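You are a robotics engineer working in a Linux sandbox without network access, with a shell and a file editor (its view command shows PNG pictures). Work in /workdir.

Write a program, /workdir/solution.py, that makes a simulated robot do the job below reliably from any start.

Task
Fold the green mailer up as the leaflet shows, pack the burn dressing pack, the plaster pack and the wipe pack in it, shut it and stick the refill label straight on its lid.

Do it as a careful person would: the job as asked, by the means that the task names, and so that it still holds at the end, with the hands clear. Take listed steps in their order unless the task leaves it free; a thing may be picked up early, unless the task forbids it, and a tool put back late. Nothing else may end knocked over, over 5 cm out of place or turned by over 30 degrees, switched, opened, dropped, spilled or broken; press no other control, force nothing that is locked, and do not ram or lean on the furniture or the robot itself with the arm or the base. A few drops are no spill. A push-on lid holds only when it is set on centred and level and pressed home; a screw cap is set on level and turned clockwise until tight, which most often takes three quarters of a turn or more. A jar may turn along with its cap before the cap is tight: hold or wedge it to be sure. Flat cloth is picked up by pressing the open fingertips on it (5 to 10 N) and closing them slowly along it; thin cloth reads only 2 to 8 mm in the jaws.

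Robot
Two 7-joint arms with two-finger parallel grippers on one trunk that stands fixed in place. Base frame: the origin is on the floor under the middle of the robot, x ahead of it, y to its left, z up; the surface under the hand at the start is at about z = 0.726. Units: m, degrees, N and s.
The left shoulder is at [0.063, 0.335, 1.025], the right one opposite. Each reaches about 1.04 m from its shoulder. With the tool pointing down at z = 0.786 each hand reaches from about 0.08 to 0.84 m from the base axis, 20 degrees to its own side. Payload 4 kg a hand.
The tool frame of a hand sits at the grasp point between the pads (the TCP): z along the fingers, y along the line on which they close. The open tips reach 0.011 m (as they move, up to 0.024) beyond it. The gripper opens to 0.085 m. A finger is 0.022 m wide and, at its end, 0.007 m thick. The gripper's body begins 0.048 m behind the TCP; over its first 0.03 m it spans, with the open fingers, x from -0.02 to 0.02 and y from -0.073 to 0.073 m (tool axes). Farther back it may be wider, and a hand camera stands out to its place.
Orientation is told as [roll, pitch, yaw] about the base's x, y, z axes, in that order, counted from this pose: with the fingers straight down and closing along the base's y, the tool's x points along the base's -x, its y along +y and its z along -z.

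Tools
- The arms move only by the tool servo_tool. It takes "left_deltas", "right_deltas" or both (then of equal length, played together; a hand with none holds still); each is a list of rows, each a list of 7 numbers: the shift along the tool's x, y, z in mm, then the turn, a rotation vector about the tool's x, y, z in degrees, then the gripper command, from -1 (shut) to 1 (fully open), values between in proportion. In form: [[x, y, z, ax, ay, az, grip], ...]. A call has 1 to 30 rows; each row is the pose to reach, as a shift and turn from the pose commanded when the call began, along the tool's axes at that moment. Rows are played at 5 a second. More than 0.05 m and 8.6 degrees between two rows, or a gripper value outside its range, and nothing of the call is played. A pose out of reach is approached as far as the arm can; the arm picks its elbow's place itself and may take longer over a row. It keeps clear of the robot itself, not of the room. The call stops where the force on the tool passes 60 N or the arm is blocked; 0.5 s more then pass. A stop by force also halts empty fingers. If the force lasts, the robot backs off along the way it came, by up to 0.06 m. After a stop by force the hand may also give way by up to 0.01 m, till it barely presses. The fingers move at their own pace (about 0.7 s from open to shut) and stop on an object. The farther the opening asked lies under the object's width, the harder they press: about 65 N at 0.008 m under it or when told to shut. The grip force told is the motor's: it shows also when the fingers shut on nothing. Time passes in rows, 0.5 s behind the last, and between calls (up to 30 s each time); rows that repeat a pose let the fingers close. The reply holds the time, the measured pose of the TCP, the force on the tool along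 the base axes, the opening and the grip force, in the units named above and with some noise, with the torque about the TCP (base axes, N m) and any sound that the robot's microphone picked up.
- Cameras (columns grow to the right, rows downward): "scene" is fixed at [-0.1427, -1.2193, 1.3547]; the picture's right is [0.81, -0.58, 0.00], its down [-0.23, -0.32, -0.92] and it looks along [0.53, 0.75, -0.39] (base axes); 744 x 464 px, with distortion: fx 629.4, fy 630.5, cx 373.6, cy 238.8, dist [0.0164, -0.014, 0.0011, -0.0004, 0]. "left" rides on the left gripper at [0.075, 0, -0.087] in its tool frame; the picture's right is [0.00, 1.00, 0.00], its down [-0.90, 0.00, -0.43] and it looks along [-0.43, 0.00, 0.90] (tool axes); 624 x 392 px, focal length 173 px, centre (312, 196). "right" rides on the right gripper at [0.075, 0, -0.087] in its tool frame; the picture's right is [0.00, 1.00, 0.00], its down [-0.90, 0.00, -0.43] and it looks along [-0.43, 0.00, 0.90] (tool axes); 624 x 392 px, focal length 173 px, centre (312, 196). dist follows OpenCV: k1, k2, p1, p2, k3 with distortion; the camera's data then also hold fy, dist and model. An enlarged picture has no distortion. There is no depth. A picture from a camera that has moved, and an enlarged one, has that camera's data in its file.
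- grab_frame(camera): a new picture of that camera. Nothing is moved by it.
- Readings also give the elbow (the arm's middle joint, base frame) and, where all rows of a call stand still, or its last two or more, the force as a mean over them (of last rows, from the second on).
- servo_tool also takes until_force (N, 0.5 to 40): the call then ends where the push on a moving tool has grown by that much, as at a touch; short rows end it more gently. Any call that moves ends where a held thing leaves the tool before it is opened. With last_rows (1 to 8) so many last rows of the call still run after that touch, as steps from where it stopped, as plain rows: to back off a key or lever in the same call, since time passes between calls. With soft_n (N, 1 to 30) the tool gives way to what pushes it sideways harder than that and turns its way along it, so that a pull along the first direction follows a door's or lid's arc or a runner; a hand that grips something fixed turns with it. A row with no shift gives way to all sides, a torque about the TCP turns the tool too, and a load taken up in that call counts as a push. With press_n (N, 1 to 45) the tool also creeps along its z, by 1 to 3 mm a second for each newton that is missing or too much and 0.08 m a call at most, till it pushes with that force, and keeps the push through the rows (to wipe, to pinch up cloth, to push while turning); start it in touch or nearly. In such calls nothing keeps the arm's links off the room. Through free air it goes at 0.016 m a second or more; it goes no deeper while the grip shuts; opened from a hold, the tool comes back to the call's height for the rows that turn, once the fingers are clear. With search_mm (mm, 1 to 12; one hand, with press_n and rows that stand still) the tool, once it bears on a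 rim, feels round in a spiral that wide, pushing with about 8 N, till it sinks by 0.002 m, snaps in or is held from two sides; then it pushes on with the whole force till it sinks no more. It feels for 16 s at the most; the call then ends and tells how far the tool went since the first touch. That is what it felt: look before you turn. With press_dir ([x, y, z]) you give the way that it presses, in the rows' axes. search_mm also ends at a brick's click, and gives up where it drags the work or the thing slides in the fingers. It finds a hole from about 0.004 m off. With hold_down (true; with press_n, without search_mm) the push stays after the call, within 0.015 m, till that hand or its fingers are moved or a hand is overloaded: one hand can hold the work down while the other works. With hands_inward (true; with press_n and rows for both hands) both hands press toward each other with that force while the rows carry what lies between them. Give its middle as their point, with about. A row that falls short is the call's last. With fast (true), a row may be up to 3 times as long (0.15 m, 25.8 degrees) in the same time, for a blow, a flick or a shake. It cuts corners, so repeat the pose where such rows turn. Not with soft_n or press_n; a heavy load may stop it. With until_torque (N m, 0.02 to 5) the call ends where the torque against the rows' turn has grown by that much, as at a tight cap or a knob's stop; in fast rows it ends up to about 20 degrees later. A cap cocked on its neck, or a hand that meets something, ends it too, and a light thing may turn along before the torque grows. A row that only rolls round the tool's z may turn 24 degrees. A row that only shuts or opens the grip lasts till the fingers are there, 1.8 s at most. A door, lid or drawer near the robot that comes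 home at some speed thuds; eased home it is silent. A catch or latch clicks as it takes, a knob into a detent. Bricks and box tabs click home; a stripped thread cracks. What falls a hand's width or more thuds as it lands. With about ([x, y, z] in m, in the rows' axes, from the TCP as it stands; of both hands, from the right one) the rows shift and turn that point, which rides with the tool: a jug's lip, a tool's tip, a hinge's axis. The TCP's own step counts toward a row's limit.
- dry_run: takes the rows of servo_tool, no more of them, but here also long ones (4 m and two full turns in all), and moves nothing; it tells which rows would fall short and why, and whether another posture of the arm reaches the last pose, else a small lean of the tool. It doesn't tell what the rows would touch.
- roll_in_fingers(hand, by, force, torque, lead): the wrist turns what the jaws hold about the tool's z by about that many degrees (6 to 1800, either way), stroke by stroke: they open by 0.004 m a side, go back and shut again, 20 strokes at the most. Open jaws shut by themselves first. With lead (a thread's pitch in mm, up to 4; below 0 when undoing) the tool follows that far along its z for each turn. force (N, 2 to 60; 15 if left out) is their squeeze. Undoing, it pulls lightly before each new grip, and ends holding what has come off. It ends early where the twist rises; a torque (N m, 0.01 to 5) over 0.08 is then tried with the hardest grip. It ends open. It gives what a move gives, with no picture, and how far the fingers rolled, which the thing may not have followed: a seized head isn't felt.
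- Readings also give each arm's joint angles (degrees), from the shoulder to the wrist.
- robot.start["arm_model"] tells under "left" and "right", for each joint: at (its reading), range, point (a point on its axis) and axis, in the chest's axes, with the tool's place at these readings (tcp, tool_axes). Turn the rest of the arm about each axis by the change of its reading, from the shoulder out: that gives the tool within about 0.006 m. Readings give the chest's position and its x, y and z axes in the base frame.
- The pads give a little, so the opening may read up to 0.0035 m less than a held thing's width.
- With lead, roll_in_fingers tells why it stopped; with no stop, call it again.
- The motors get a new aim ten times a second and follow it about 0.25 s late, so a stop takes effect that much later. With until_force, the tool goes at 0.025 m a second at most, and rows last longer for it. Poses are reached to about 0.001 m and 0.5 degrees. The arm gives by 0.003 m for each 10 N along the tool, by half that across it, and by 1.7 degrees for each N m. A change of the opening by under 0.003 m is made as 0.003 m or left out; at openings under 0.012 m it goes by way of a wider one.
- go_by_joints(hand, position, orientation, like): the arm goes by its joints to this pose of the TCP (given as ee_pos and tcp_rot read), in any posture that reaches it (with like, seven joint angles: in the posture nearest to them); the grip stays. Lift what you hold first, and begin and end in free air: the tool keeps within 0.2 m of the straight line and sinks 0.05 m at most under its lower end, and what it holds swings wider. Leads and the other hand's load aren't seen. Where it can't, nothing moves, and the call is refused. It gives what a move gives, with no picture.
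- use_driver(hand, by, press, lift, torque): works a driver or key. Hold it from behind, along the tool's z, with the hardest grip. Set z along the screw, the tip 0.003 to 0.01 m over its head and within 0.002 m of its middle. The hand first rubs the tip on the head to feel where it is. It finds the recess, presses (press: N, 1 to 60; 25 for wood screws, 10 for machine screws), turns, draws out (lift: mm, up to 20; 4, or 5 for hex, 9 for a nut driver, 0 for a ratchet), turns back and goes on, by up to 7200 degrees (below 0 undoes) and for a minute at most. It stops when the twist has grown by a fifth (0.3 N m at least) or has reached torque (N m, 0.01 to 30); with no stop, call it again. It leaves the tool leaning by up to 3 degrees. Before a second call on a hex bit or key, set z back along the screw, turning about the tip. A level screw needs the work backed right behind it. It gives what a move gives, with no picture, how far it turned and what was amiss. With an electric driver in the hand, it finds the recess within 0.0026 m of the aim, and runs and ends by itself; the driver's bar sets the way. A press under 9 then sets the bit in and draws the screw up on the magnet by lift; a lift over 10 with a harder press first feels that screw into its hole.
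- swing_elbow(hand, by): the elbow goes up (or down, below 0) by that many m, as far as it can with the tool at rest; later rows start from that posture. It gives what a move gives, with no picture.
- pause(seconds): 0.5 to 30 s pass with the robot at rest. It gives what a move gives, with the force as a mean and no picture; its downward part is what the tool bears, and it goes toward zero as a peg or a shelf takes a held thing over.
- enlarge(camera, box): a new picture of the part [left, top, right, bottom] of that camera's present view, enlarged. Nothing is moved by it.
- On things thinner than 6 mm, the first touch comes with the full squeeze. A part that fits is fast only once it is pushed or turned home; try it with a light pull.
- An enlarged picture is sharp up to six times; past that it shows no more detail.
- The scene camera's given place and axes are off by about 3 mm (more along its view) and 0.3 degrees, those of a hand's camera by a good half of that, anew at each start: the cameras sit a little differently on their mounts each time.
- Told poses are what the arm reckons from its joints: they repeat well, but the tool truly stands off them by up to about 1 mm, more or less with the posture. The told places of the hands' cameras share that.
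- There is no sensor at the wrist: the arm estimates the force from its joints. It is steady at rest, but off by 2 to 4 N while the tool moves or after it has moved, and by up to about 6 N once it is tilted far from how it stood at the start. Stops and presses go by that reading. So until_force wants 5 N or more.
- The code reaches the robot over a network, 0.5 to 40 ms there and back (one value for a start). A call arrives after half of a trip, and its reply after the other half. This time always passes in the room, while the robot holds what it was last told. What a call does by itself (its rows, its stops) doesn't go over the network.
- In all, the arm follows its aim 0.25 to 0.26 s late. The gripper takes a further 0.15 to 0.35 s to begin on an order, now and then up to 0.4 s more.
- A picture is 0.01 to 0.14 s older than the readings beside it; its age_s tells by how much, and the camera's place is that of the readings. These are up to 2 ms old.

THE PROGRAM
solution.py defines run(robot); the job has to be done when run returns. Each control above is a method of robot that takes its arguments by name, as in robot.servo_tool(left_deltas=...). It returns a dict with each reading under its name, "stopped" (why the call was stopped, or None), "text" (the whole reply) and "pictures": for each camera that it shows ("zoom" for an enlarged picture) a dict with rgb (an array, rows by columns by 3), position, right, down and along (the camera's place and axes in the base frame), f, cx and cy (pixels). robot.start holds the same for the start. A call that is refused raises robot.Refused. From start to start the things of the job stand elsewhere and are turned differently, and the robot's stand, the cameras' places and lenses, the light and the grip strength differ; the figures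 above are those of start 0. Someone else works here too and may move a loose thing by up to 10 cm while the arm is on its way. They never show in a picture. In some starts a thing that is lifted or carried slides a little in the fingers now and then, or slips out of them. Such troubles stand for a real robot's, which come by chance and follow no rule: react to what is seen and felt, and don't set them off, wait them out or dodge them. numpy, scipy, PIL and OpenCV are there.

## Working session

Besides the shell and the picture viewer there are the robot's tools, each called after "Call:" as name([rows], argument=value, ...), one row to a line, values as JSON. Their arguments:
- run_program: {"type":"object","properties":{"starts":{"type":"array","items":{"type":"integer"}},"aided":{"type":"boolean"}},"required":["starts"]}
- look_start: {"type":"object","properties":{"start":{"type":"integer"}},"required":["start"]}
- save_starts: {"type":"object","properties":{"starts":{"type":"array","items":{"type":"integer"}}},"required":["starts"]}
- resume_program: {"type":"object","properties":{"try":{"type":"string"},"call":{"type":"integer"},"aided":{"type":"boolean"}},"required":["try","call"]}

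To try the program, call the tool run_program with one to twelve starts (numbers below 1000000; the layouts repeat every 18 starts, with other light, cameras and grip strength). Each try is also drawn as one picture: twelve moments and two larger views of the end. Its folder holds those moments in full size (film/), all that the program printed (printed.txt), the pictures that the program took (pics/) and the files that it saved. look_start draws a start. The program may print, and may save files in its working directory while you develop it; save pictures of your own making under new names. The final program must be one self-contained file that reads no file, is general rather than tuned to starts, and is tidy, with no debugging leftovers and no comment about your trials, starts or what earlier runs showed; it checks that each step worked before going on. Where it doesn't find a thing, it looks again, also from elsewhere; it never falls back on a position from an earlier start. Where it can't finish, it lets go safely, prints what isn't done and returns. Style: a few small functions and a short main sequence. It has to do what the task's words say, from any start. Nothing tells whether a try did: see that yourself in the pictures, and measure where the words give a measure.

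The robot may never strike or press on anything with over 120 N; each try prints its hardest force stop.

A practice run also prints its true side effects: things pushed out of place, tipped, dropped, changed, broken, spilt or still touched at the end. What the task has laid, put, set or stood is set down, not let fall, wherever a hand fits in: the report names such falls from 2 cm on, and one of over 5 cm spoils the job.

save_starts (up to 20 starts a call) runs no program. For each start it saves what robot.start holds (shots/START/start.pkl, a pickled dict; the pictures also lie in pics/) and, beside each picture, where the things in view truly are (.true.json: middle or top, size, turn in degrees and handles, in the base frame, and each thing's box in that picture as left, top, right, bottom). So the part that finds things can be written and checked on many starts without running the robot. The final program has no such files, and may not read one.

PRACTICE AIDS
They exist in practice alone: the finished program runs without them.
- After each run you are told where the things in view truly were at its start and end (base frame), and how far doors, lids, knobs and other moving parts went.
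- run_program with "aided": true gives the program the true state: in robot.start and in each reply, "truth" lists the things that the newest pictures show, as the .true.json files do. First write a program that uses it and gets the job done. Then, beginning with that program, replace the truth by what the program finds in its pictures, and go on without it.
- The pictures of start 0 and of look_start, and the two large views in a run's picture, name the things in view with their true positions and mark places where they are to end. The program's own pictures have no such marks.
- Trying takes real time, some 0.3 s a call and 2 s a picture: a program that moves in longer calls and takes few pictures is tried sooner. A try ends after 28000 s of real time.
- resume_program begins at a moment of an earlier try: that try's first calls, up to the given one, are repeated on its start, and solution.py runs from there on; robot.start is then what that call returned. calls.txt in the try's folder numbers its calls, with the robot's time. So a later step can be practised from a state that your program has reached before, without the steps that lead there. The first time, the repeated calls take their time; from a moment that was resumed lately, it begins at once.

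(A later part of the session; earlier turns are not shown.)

```bash
cd /workdir && ls -la . src dev | head -100
```

```text
.:
total 76
drwxr-xr-x  8 agent agent  4096 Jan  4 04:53 .
drwxr-xr-x 22 root  root   4096 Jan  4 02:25 ..
drwxr-xr-x  2 agent agent  4096 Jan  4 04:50 dev
drwxr-xr-x  2 agent agent  4096 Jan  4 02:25 pics
drwxr-xr-x 38 agent agent  4096 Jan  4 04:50 runs
drwxr-xr-x 20 agent agent  4096 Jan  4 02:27 shots
-rw-r--r--  1 agent agent 31522 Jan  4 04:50 solution.py
drwxr-xr-x  2 agent agent  4096 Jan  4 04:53 src
drwxr-xr-x  3 agent agent  4096 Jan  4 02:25 start0

dev:
total 8172
drwxr-xr-x 2 agent agent    4096 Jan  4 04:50 .
drwxr-xr-x 8 agent agent    4096 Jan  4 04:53 ..
-rw-r--r-- 1 agent agent 3538526 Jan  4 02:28 all.png
-rw-r--r-- 1 agent agent    3276 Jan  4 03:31 chk.py
-rw-r--r-- 1 agent agent    1642 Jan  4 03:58 col.py
-rw-r--r-- 1 agent agent     712 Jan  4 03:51 exp.py
-rw-r--r-- 1 agent agent    1857 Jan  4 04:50 ik.py
-rwxr-xr-x 1 agent agent     661 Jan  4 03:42 last.sh
-rw-r--r-- 1 agent agent 1018225 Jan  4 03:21 lay.png
-rw-r--r-- 1 agent agent    1553 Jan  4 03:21 lay.py
-rw-r--r-- 1 agent agent 2288016 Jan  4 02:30 leaf.png
-rw-r--r-- 1 agent agent    1695 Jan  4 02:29 lib0.py
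-rw-r--r-- 1 agent agent    5819 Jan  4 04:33 lib1.py
-rw-r--r-- 1 agent agent  328922 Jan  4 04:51 m.png
-rwxr-xr-x 1 agent agent     164 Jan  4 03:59 mk.sh
-rw-r--r-- 1 agent agent    2607 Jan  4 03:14 model.py
-rw-r--r-- 1 agent agent 1099495 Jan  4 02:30 ortho.png
-rw-r--r-- 1 agent agent   17588 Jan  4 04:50 steps.py
-rw-r--r-- 1 agent agent    1543 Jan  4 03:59 t1.py
-rw-r--r-- 1 agent agent    5454 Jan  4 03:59 vis.py

src:
total 44
drwxr-xr-x 2 agent agent 4096 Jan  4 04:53 .
drwxr-xr-x 8 agent agent 4096 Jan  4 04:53 ..
-rw-r--r-- 1 agent agent 6342 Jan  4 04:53 a_model.py
-rw-r--r-- 1 agent agent 8976 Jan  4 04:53 b_motion.py
-rw-r--r-- 1 agent agent 9443 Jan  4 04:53 e_fold.py
-rw-r--r-- 1 agent agent 2873 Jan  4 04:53 g_lid.py
```

```bash
cd /workdir/src && cat a_model.py b_motion.py
```

```text
"""Folds the green mailer, packs the three packs in it, shuts it and labels its lid.

Lengths are in mm and angles in degrees. A thing's frame is a dict with x, y, z and yaw; that
of the mailer also holds the angle of each crease. Its origin is on the table under the middle
of the base panel, with u toward the lid, v to the left and h up. Hand poses are written in such
a frame for the left hand; the right hand takes their mirror image.
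"""
import itertools
import re

import cv2
import numpy as np
from scipy import ndimage
from scipy.spatial.transform import Rotation

LEFT, RIGHT = 1, -1
HANDS = {LEFT: "left", RIGHT: "right"}
DOWN = np.diag([-1.0, 1.0, -1.0])


class Trouble(Exception):
    """A step did not go as it should."""


def check(good, complaint):
    if not good:
        raise Trouble(complaint)


# ---------------------------------------------------------------- geometry

def vec(*values):
    return np.array(values, float)


def rot(axis, angle):
    return Rotation.from_euler(axis, angle, degrees=True).as_matrix()


def heading(angle):
    return vec(np.cos(np.radians(angle)), np.sin(np.radians(angle)))


def azimuth(direction):
    return np.degrees(np.arctan2(direction[1], direction[0]))


def wrap(angle, period=360):
    return (angle + period / 2) % period - period / 2


def level(points, z):
    """Puts points of the plane at a height."""
    points = np.asarray(points, float)
    return np.concatenate([points, np.full(points.shape[:-1] + (1,), z)], -1)


def origin(frame):
    return vec(frame["x"], frame["y"], frame["z"])


def to_world(frame, points):
    return np.asarray(points) @ rot("z", frame["yaw"]).T + origin(frame)


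def to_frame(frame, points):
    return (points - origin(frame)) @ rot("z", frame["yaw"])


def lean(camera, out=0, near=0):
    """Tool axes: fingers down, camera at an azimuth, wrist leant outward and toward the robot."""
    return rot("y", -near) @ rot("x", -out) @ rot("z", camera + 180) @ DOWN


def overreach(gap):
    """How far the fingertips stand beyond the TCP at an opening."""
    return np.sqrt(57.5 ** 2 - (gap / 2 - 5.7) ** 2) - 33


class Pose:
    """The point between the ends of the fingers, the tool's axes and the opening."""

    def __init__(self, tip, axes, gap=0):
        self.tip, self.axes, self.gap = vec(*tip), axes, gap

    def tcp(self):
        return self.tip - self.axes[:, 2] * overreach(self.gap)

    def moved(self, *shift):
        return Pose(self.tip + shift, self.axes, self.gap)

    def backed(self, distance):
        return self.moved(*(-distance * self.axes[:, 2]))

    def opened(self, gap):
        return Pose(self.tip, self.axes, gap)

    def turned(self, turn, pivot=(0, 0, 0)):
        return Pose(turn @ (self.tip - pivot) + pivot, turn @ self.axes, self.gap)

    def mirrored(self, side=RIGHT):
        flip = np.diag([1.0, side, 1.0])
        return Pose(flip @ self.tip, flip @ self.axes @ flip, self.gap)

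    def placed(self, frame, side):
        return self.mirrored(side).turned(rot("z", frame["yaw"])).moved(*origin(frame))

    def toward(self, other, part):
        turn = Rotation.from_matrix(self.axes.T @ other.axes).as_rotvec()
        return Pose(self.tip + part * (other.tip - self.tip),
                    self.axes @ Rotation.from_rotvec(part * turn).as_matrix(),
                    self.gap + part * (other.gap - self.gap))


# ---------------------------------------------------------------- the mailer's panels

def mailer_panels():
    """For each panel: its parent, a point on its crease, the way across that, its outline."""
    def whole(half):
        return half + [(u, -v) for u, v in half[::-1]]

    panels = {
        "base": (None, None, None, whole([(-62, 98.4), (61.5, 98.4)])),
        "front": ("base", (-62, 0), (-1, 0),
                  whole([(-62, 95), (-130, 95), (-130, 11), (-122, 8), (-119, 0.1)])),
        "back": ("base", (61.5, 0), (1, 0), whole([(61.5, 95), (130.3, 95)])),
        "lid": ("back", (130.3, 0), (1, 0), whole([(130.3, 87.3), (250, 87.3)])),
        "tuck": ("lid", (250, 0), (1, 0),
                 whole([(250, 82), (292, 82), (302, 79), (309.5, 71.5), (312.5, 61)]))}
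    ear = [(64.5, 95), (63.5, 110), (63.5, 148), (67, 151.5), (111.5, 151.5), (125.5, 127),
           (127.5, 95)]
    wing = [(132.5, 87), (134.5, 101), (142, 114), (159, 131), (182, 146), (221, 146), (241, 87)]
    for side, hand in HANDS.items():
        for name, parent, outline in (
                ("front_ear", "front", [(-u, v) for u, v in ear]),
                ("back_ear", "back", ear),
                ("outer", "base", [(-61.5, 98.4), (-61.5, 167.3), (61.5, 167.3), (61.5, 98.4)]),
                ("top", hand + "_outer", [(-57, 167.3), (-57, 174.3), (57, 174.3), (57, 167.3)]),
                ("inner", hand + "_top", [(-57, 174.3), (-54.5, 239.5), (54.5, 239.5), (57, 174.3)]),
                ("wing", "lid", wing)):
            panels[f"{hand}_{name}"] = (parent, (0, side * outline[0][1]), (0, side),
                                        [(u, side * v) for u, v in outline])
    return panels


PANELS = mailer_panels()
CARD = 3.0


def panel_frames(creases):
    """The turn and the shift that take each panel's mid-plane from flat to folded."""
    frames = {"base": (np.eye(3), vec(0, 0, CARD / 2))}
    for name, (parent, point, way, _) in PANELS.items():
        if parent:
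            fold = cv2.Rodrigues(vec(way[1], -way[0], 0) * np.radians(creases.get(name, 0)))[0]
            turn, shift = frames[parent]
            point = vec(*point, 0)
            frames[name] = (turn @ fold, shift + turn @ (point - fold @ point))
    return frames


def tip_extent(axes, direction):
    """How far the ends of the shut fingers reach from their middle in a direction."""
    return abs(direction @ axes) @ (11, 4, 0)


def pushing(panel, spot, axes, **creases):
    """The pose in which shut fingers touch a spot on a panel's outer face."""
    turn, shift = panel_frames(creases)[panel]
    return Pose(turn @ vec(*spot, -CARD / 2 - tip_extent(axes, turn[:, 2])) + shift, axes)


def pinching(panel, spot, flat_axes, **creases):
    """The pose of a hand that pinched a spot of the flat blank and went along with the panel."""
    turn, shift = panel_frames(creases)[panel]
    return Pose((*spot, 0), flat_axes).turned(turn).moved(*shift)


# ---------------------------------------------------------------- moving

class Arm:
    """One arm's kinematics, for many postures at a time."""

    def __init__(self, start, side):
        model, chest = start["arm_model"][HANDS[side]], vec(*start["chest position"])
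        self.side = side
        self.zero, self.limits = vec(*model["at"]), vec(*model["range"])
        self.points, self.axes = (chest + model["point"]) * 1000, vec(*model["axis"])
        self.tcp, self.tool = (chest + model["tcp"]) * 1000, vec(*model["tool_axes"]).T

    def follow(self, postures, pose, rounds=2):
        """Takes postures to a pose by the least turn of the joints, as the servo does."""
        for _ in range(rounds):
            turn, shift, points, axes = np.tile(np.eye(3), (len(postures), 1, 1)), 0, [], []
            for point, axis, angle in zip(self.points, self.axes, (postures - self.zero).T):
                points.append(turn @ point + shift)
                axes.append(turn @ axis)
                turn = turn @ Rotation.from_rotvec(np.outer(angle, axis), degrees=True).as_matrix()
                shift = points[-1] - turn @ point
            tcp, points, axes = turn @ self.tcp + shift, np.stack(points, 1), np.stack(axes, 1)
            effect = np.concatenate([np.cross(axes, tcp[:, None] - points) / 1000, axes], 2)
            twist = Rotation.from_matrix(pose.axes @ (turn @ self.tool).swapaxes(1, 2))
            miss = np.hstack([(pose.tcp() - tcp) / 1000, twist.as_rotvec()])
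            gram = effect.swapaxes(1, 2) @ effect + 1e-4 * np.eye(6)
            step = np.degrees(effect @ np.linalg.solve(gram, miss[..., None]))[..., 0]
            postures = postures + step / np.maximum(1, abs(step).max(1, keepdims=True) / 25)
        return postures, points[:, 3], np.linalg.norm(miss, axis=1) * 1000

    def rehearse(self, rows, now, elbow_room):
        """Postures to begin these rows in, the one that keeps farthest from all limits first."""
        seeds = itertools.product((-30, 30), (50,), range(-90, 91, 30), (90,), (-120, 0, 120),
                                  (-60, 60), (0,))
        first = wrap(self.follow(vec(now, *seeds), rows[0], 25)[0])
        postures, margin = first, np.where(first[:, 1] > 5, 22.0, -99.0)
        for row in rows:
            postures, elbow, miss = self.follow(postures, row)
            spare = np.minimum(postures - self.limits[:, 0], self.limits[:, 1] - postures)
            margin = np.min([margin, spare.min(1), abs(postures[:, 5]), elbow_room(elbow) / 4,
                             postures[:, 3] - 12, np.where(miss < 30, 99, -99)], 0)
        return first[np.argsort(0.02 * np.linalg.norm(first - now, axis=1) - margin)]


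def fill_in(paths, step, turn=8):
    """Cuts paths of equal length into rows that are short enough, in step with each other."""
    rows = {side: [] for side in paths}
    for legs in zip(*(zip(path, path[1:]) for path in paths.values())):
        count = int(np.ceil(max(
            max(np.linalg.norm(b.tip - a.tip) / step, 1,
                np.degrees(Rotation.from_matrix(a.axes.T @ b.axes).magnitude()) / turn)
            for a, b in legs) - 1e-6))
        for side, (a, b) in zip(paths, legs):
            rows[side] += [a.toward(b, (k + 1) / count) for k in range(count)]
    return rows


class Rig:
    """The robot, with the poses last asked of its hands and what they hold."""

    def __init__(self, robot):
        self.robot, self.reply = robot, robot.start
        self.arms = {side: Arm(robot.start, side) for side in HANDS}
        self.aim = {side: self.measured(side, self.gap(side)) for side in HANDS}
        self.holding, self.clicks, self.table_ends = set(), 0, {LEFT: 520, RIGHT: 700}

    def call(self, control, **arguments):
        try:
            self.reply = getattr(self.robot, control)(**arguments)
        except self.robot.Refused as refusal:
            raise Trouble(f"{control} was refused: {refusal}") from None
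        self.clicks += self.reply["text"].count("click")
        return self.reply

    def reading(self, side, name):
        return np.array(self.reply[f"{HANDS[side]}_{name}"], float)

    def gap(self, side):
        return float(self.reading(side, "finger_gap")) * 1000

    def measured(self, side, gap):
        axes = rot("xyz", self.reading(side, "tcp_rot")) @ DOWN
        return Pose(self.reading(side, "ee_pos") * 1000, axes, gap).backed(-overreach(gap))

    def wait(self, seconds):
        self.call("pause", seconds=seconds)

    def play(self, rows, **options):
        """One servo call. Gives the number of rows that are dealt with."""
        def delta(aim, pose):
            turn = Rotation.from_matrix(aim.axes.T @ pose.axes).as_rotvec(degrees=True)
            shift = (pose.tcp() - aim.tcp()) @ aim.axes
            return vec(*shift, *turn, np.clip(pose.gap / 42.5 - 1, -1, 1)).round(4).tolist()

        for side, poses in rows.items():
            options[HANDS[side] + "_deltas"] = [delta(self.aim[side], pose) for pose in poses]
        reply = self.call("servo_tool", **options)
        stopped, short = reply["stopped"], "out of reach" in reply["text"]
        for side, poses in rows.items():
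            astray = stopped or short or "press_n" in options
            self.aim[side] = self.measured(side, poses[-1].gap) if astray else poses[-1]
        for side in self.holding:
            check(self.gap(side) > 1.5 and self.reading(side, "grasp_force") > 1, "the hold slipped")
        if stopped and "left the tool" in reply["text"]:
            return max(int(re.search(r"stopped in row (\d+)", reply["text"])[1]) - 2, 0)
        check(not stopped, f"a move stopped: {stopped}")
        for side, poses in rows.items():
            check(not short or np.linalg.norm(self.aim[side].tip - poses[-1].tip) < 10,
                  "a pose is out of reach")
        return len(poses)

    def follow(self, paths, step=35, turn=8, **options):
        """Moves hands through poses of the base frame; paths maps a side to its poses."""
        count = max(map(len, paths.values()))
        paths = {side: path + path[-1:] * (count - len(path)) for side, path in paths.items()}
        while all(paths.values()):
            rows = fill_in({side: [self.aim[side], *paths[side]] for side in paths}, step, turn)
            done = self.play({side: rows[side][:30] for side in rows}, **options)
            paths = {side: rows[side][done:] for side in rows}

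    def move(self, frame, paths, **options):
        """Moves hands through poses of a thing's frame."""
        self.follow({side: [pose.placed(frame, side) for pose in path]
                     for side, path in paths.items()}, **options)

    def jaws(self, side, gap):
        """Sets the opening in one step, with the TCP at rest."""
        aim = self.aim[side]
        self.play({side: [aim.backed(overreach(aim.gap) - overreach(gap)).opened(gap)] * 3})

    def prepare(self, frame, side, path):
        """Goes to the first pose of a path, in a posture from which the rest can be followed."""
        def elbow_room(elbow):
            return np.min([self.table_ends[side] - side * elbow[:, 1] - 50,
                           side * (elbow[:, 1] - 0.6 * frame["y"]) - 30,
                           elbow[:, 2] - frame["z"] - 120], 0)

        path = [pose.placed(frame, side) for pose in path]
        first = path[0].opened(self.aim[side].gap)
        rows = fill_in({side: [first, first, *path]}, 25)[side]
        postures = self.arms[side].rehearse(rows, self.reading(side, "joint angles"), elbow_room)
        self.call("go_by_joints", hand=HANDS[side], position=(first.tcp() / 1000).tolist(),
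                  orientation=Rotation.from_matrix(first.axes @ DOWN).as_euler(
                      "xyz", degrees=True).tolist(), like=postures[0].tolist())
        self.aim[side] = self.measured(side, first.gap) if self.reply["stopped"] else first
        check(not self.reply["stopped"], "the arm was stopped on its way")

    def pinch(self, frame, grips, gap, distance, aside=(0, 0, 0)):
        """Comes onto card along the fingers and shuts the jaws; grips maps a side to a pose."""
        wide = {side: pose.opened(gap).moved(*aside) for side, pose in grips.items()}
        self.move(frame, {side: [wide[side].backed(distance)] for side in grips})
        self.move(frame, {side: [wide[side]] for side in grips}, until_force=10)
        self.move(frame, {side: [wide[side].toward(pose, 0.5)] + [pose] * 4
                          for side, pose in grips.items()})
        for side in grips:
            check(1.5 < self.gap(side) < 5, "the jaws missed the card")
        self.holding |= set(grips)

    def release(self, sides, gap, distance):
        """Opens the jaws and backs off along the fingers."""
        self.holding -= set(sides)
        self.follow({side: [self.aim[side].opened(gap)] * 4 for side in sides})
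        self.follow({side: [self.aim[side].backed(distance)] for side in sides}, step=15)
```

```bash
cd /workdir/src && cat e_fold.py g_lid.py
```

```text
# ---------------------------------------------------------------- folding the mailer

HOLD = Pose((-62, 45, 42), lean(-90, 30))


def aloft(axes, gap=0):
    """A pose beside the mailer and higher than its open lid."""
    return Pose((-20, 230, 310), axes, gap)


def hold_front(rig, box, side):
    """Pinches the front wall and stands it upright, which holds the whole mailer."""
    way = [aloft(lean(-90, 20, 15), 60), HOLD.opened(60).backed(80)]
    rig.prepare(box, side, way + [HOLD])
    rig.move(box, {side: way})
    rig.pinch(box, {side: HOLD}, 60, 40, aside=(-60 * heading(box["front"])[0], 0, 0))


def leave_front(rig, box, side):
    rig.release([side], 50, 60)
    rig.move(box, {side: [aloft(lean(-90, 20, 15))]})


def fold_front(rig, bench, box):
    """One hand presses on the base; the other comes up under the overhanging front wall."""
    lifter = RIGHT if box["y"] > 0 else LEFT
    ramp, pressing = lean(0, 0, 35), lean(-90, 30)

    def under_edge(angle, depth):
        edge = vec(-62, 30, 0) + rot("y", angle) @ (-68, 0, 0)
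        return Pose(edge + ramp @ (-11, 0, depth), ramp)

    def on_face(angle, near):
        return pushing("front", (-119, 30), lean(0, 0, near), front=angle)

    press = Pose((50, 50, CARD + 1 + tip_extent(pressing, vec(0, 0, 1))), pressing)
    down = [aloft(lean(-90, 20, 15)), press.moved(0, 0, 40), press.moved(0, 0, 9), press]
    come = [aloft(lean(0, 0, 10)), Pose((-100, 60, 130), lean(0, 0, 15)),
            Pose((-155, 30, 40), ramp), Pose((-155, 30, -25), ramp)]
    fold = ([under_edge(-4, 18)] + [under_edge(a, 18 - a / 8) for a in range(0, 56, 5)]
            + [on_face(a, np.interp(a, (60, 110), (35, 15))) for a in range(62, 147, 7)])
    leave = [on_face(a, 15) for a in range(140, 60, -10)] + [Pose((-115, 30, 55), lean(0, 0, 15))]
    rig.prepare(box, lifter, come + fold + leave + come[1::-1])
    rig.prepare(box, -lifter, down)
    rig.move(box, {lifter: come})
    rig.move(box, {-lifter: down})
    rig.move(box, {-lifter: [press] * 6}, press_n=35, hold_down=True,
             press_dir=(-press.mirrored(-lifter).axes[2]).tolist())
    rig.move(box, {lifter: fold}, step=8)
    rig.wait(10)
    rig.move(box, {lifter: leave}, step=12)
    rig.move(box, {lifter: come[1::-1], -lifter: [press.moved(0, 0, 90), down[0]]})
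    look(rig, box, front=78)
    check(box["front"] > 60, "the front wall does not stand")


def fold_back(rig, bench, box):
    """The left hand tips the blank up; the right takes a back ear and creases the wall by it."""
    def tipped(pose, part):
        return pose.turned(rot("x", 15 * part), (0, -200, 0)).turned(rot("z", 12 * part))

    def on_ear(back, ear=0):
        pose = pinching("left_back_ear", (104, 126), rot("y", 90) @ lean(-90, 60),
                        back=back, left_back_ear=ear)
        return tipped(pose, max(1 - back / 55, 0)).moved(min(back / 3, 30), 0, 0)

    come = [aloft(lean(-90, 50, -10)), on_ear(0).opened(45).backed(60).moved(0, 0, 40)]
    fold = [on_ear(a, np.interp(a, (120, 150), (0, -35))) for a in range(0, 151, 10)]
    ease = [on_ear(*angles) for angles in ((140, -20), (130, 0), (120, 10), (105, 5), (92, 0))]
    leave = [ease[-1].backed(90), aloft(lean(-90, 30, 10))]
    hold_front(rig, box, LEFT)
    rig.prepare(box, RIGHT, come + fold + ease + leave)
    rig.move(box, {RIGHT: come})
    rig.move(box, {LEFT: [tipped(HOLD.mirrored(), 1).mirrored()]}, turn=3)
    rig.pinch(box, {RIGHT: fold[0]}, 45, 45)
    leave_front(rig, box, LEFT)
    rig.move(box, {RIGHT: fold}, turn=5)
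    rig.wait(10)
    rig.move(box, {RIGHT: ease}, turn=5)
    rig.release([RIGHT], 40, 55)
    rig.move(box, {RIGHT: leave})
    box["x"] += 30
    look(rig, box, back=85, front=77)
    check(box["back"] > 65, "the back wall does not stand")


def carry(rig, box, side, place):
    """Slides the mailer, held by its front wall, to another place."""
    box.update(place)
    rig.move(box, {side: [HOLD]}, step=12, turn=3)


def fold_ears(rig, bench, box, side):
    """Sweeps both ears of a side far inward with a fingertip, so that they spring back square."""
    def front(angle):
        return pushing("left_front_ear", (-98, 140), lean(-90, 10 - angle / 16),
                       front=90, left_front_ear=angle)

    def back(angle):
        axes = lean(np.interp(angle, (30, 140), (0, 80)), np.interp(angle, (55, 165), (45, 5)),
                    np.interp(angle, (0, 50, 165), (-10, 5, 24)))
        return pushing("left_back_ear", (82, 140), axes, left_back_ear=angle,
                       back=np.interp(angle, (0, 30, 90, 165), (88, 92, 86, 80)))

    sweep = [*range(0, 166, 15), *[165] * 12, 150, 120, 90, 70]
    come = [aloft(lean(-90, 10, 10)), front(0).moved(-25, 0, 70)]
    fold = ([front(0).moved(-25, 0, 0)] + [front(a) for a in sweep] + [front(70).moved(0, 10, 70)]
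            + [back(0).moved(*shift) for shift in ((0, 70, 50), (35, 45, 10), (35, 0, 0))]
            + [back(a) for a in sweep] + [back(70).moved(-20, 60, 60)])
    leave = [aloft(lean(0, 25, 15))]
    hold_front(rig, box, -side)
    carry(rig, box, -side, bench.place_for_side(box, side))
    rig.prepare(box, side, come + fold + leave)
    rig.move(box, {side: come})
    rig.move(box, {side: fold}, step=13)
    rig.move(box, {side: leave})
    leave_front(rig, box, -side)
    ears = {f"{HANDS[side]}_{wall}_ear": 90 for wall in ("front", "back")}
    look(rig, box, front=box["front"], back=box["back"], **ears)
    check(all(box[ear] > 50 for ear in ears), "an ear still stands out")


def across(out):
    """Tool axes with the jaws across a side wall, leaning clear of the lid."""
    return rot("x", -out) @ lean(0, 0, 15)


def raise_side(rig, bench, box, side):
    """One hand tips the mailer up; the other takes the end of the side wall and creases it."""
    pivot, tilt = (200, 12) if side == RIGHT else (100, 18)

    def tipped(pose, outer):
        return pose.turned(rot("x", tilt * max(1 - outer / 35, 0)), (0, -pivot, 0))

    def on_wall(outer, bend=0):
        return tipped(pinching("left_inner", (-12, 222), across(90), left_outer=outer,
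                               left_top=bend / 2, left_inner=bend / 2), outer)

    angles = (0, 9, 18, 27, 35, 45, 55, 65, 75, 85, 92, 95)
    come = [aloft(across(45)), on_wall(0).opened(45).backed(45).moved(0, 0, 40)]
    fold = [on_wall(a, min(a / 7, 5, 95 - a)) for a in angles]
    hold = [tipped(HOLD.mirrored(), a).mirrored() for a in angles]
    ease = [on_wall(a) for a in (85, 75, 65, 58)]
    leave = [aloft(across(25))]
    hold_front(rig, box, -side)
    rig.prepare(box, side, come + fold + ease + leave)
    rig.move(box, {side: come})
    rig.move(box, {-side: hold[:1]}, turn=4)
    rig.pinch(box, {side: fold[0]}, 45, 35)
    rig.move(box, {side: fold, -side: hold}, turn=5)
    rig.wait(4)
    rig.move(box, {side: ease}, turn=5)
    rig.release([side], 40, 40)
    rig.move(box, {side: leave})
    leave_front(rig, box, -side)
    outer = HANDS[side] + "_outer"
    look(rig, box, front=box["front"], back=box["back"], **{outer: 48})
    check(box[outer] > 30, "the side wall does not stand")


def stand_back_wall(rig, box, side):
    """Pushes the back wall upright by the tuck flap, so that the side wall can pass its ear."""
    axes = lean(-90, 50)
    behind = 95 + 200 * heading(box["back"])[0]
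    come = [aloft(lean(-90, 40, 10)), Pose((behind, 140, 250), axes), Pose((behind, 60, 195), axes)]
    push = [Pose((u, 60, 203), axes) for u in (45, 50, 55, 60, 65, 75)]
    leave = [Pose((75, 140, 250), axes), come[0]]
    rig.prepare(box, side, come + push + leave)
    rig.move(box, {side: come})
    rig.move(box, {side: push}, step=10)
    rig.move(box, {side: leave})


def roll_side(rig, bench, box, side):
    """Open jaws roll the inner wall over the ears and squeeze it in; then its top is pressed."""
    def jaw(v, h, out, gap):
        return Pose(vec(-12, v, h) + across(out)[:, 1] * gap / 2, across(out), gap)

    come = [aloft(across(45), 64), jaw(245, 130, 66, 64), jaw(245, 75, 66, 64), jaw(210, 34, 66, 64)]
    roll = [jaw(*row) for row in (
        (150, 36, 66, 64), (125, 37, 66, 64), (101, 37, 62, 64), (100, 36, 45, 64),
        (100, 35, 35, 60), (100, 32, 25, 52), (100, 28, 18, 45), (100, 22, 12, 40),
        (100, 17, 5, 36), (100, 15, 0, 32), (100, 15, 0, 22), (100, 15, 0, 10),
        *[(98.5, 15, 0, 7)] * 6)]
    seat = [Pose((-10, 95, h), across(0), 22) for h in (15, 15, 15, 6, 6, 6, 20)]
    leave = [seat[0].backed(100), aloft(across(20))]
    hold_front(rig, box, -side)
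    if side == RIGHT:
        stand_back_wall(rig, box, side)
    rig.prepare(box, side, come + roll + leave)
    rig.clicks = 0
    rig.move(box, {side: come})
    rig.move(box, {side: roll}, step=7, turn=4)
    rig.move(box, {side: seat}, step=3)
    rig.move(box, {side: leave}, step=20)
    leave_front(rig, box, -side)
    walls = {f"{HANDS[side]}_{wall}": 90 for wall in ("outer", "top", "inner")}
    look(rig, box, front=88, back=87, **walls)
    check(rig.clicks and box[HANDS[side] + "_outer"] > 75, "the side wall's tabs are not home")


def centre_box(rig, bench, box):
    """Slides the box to where both hands can work on its lid."""
    place = bench.place_for_lid(box)
    hold_front(rig, box, RIGHT)
    carry(rig, box, RIGHT, place)
    leave_front(rig, box, RIGHT)
    look(rig, box)
    check(np.hypot(box["x"] - place["x"], box["y"] - place["y"]) < 20, "the box did not come along")


# ---------------------------------------------------------------- shutting the lid

def fold_wings(rig, bench, box):
    """Both hands fold a wing each and tilt the lid till the wings are inside the side walls."""
    def on_wing(wing, lid=0):
        return pinching("left_wing", (212, 124), rot("y", 90) @ lean(-90, 12),
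                        back=90, lid=lid, left_wing=wing)

    come = [aloft(lean(-90, 12, 10), 50), on_wing(0).opened(50).moved(0, 60, 60)]
    fold = ([on_wing(a) for a in range(3, 95, 7)]
            + [on_wing(np.interp(a, (25, 50), (94, 90)), a) for a in range(5, 51, 5)])
    free = fold[-1].opened(22).backed(32)
    leave = [free.moved(0, 70, 10), Pose((-40, 200, 180), lean(0, 10, 25)), aloft(lean(0, 10, 15))]
    for side in HANDS:
        rig.prepare(box, side, come + fold + [free] + leave)
    rig.move(box, dict.fromkeys(HANDS, come))
    rig.pinch(box, dict.fromkeys(HANDS, on_wing(0)), 50, 35)
    rig.move(box, dict.fromkeys(HANDS, fold))
    rig.wait(8)
    rig.release(HANDS, 22, 32)
    rig.move(box, dict.fromkeys(HANDS, leave), step=20)
    box.update(left_wing=90, right_wing=90)
    look(rig, box, lid=40)
    check(box["lid"] > 20, "the wings are not inside the walls")


def shut_lid(rig, bench, box):
    """The right hand folds the tuck flap and leads it in; a left fingertip brings the lid down."""
    def on_lid(lid, spot=(190, 30)):
        return pushing("lid", spot, lean(0, 20), back=90, lid=lid)

    def on_tuck(lid, tuck):
        return pinching("tuck", (272, 68), rot("y", 90) @ lean(90, 90), back=90, lid=lid, tuck=tuck)

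    start = max(45, box["lid"] + 3)
    angles = [(start, a) for a in range(0, 111, 10)] + [(a, 110) for a in np.linspace(start, 68, 7)]
    behind = [aloft(lean(0, 15, 10)), Pose((70, 30, 290), lean(0, 20, 10)),
              on_lid(box["lid"] - 15).moved(15, 0, 0), on_lid(start)]
    come = [aloft(on_tuck(start, 0).axes), on_tuck(start, 0).opened(60).backed(90)]
    fold = [on_tuck(*pair) for pair in angles]
    leave = [fold[-1].moved(0, 110, 40), aloft(on_tuck(start, 60).axes)]
    shut = [on_lid(a) for a in (72, 78, 84, 90, 93)]
    home = on_lid(90, (238, 0))
    press = [shut[-1].moved(0, 0, 20), home.moved(0, 0, 40), *[home.moved(0, 0, -7)] * 4,
             home.moved(0, 0, 30)]
    rig.prepare(box, LEFT, behind + shut + press)
    rig.prepare(box, RIGHT, come + fold + leave)
    rig.move(box, {LEFT: behind}, step=20)
    rig.move(box, {RIGHT: come})
    rig.pinch(box, {RIGHT: fold[0]}, 60, 30)
    rig.move(box, {LEFT: [on_lid(lid) for lid, _ in angles], RIGHT: fold}, turn=6)
    rig.release([RIGHT], 9, 30)
    rig.move(box, {RIGHT: leave})
    rig.move(box, {LEFT: shut}, step=4)
    rig.move(box, {LEFT: press}, step=6)
    rig.move(box, {LEFT: behind[:1]})
    box["tuck"] = 90
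    look(rig, box, lid=90)
    check(box["lid"] > 86, "the lid is not shut")
```

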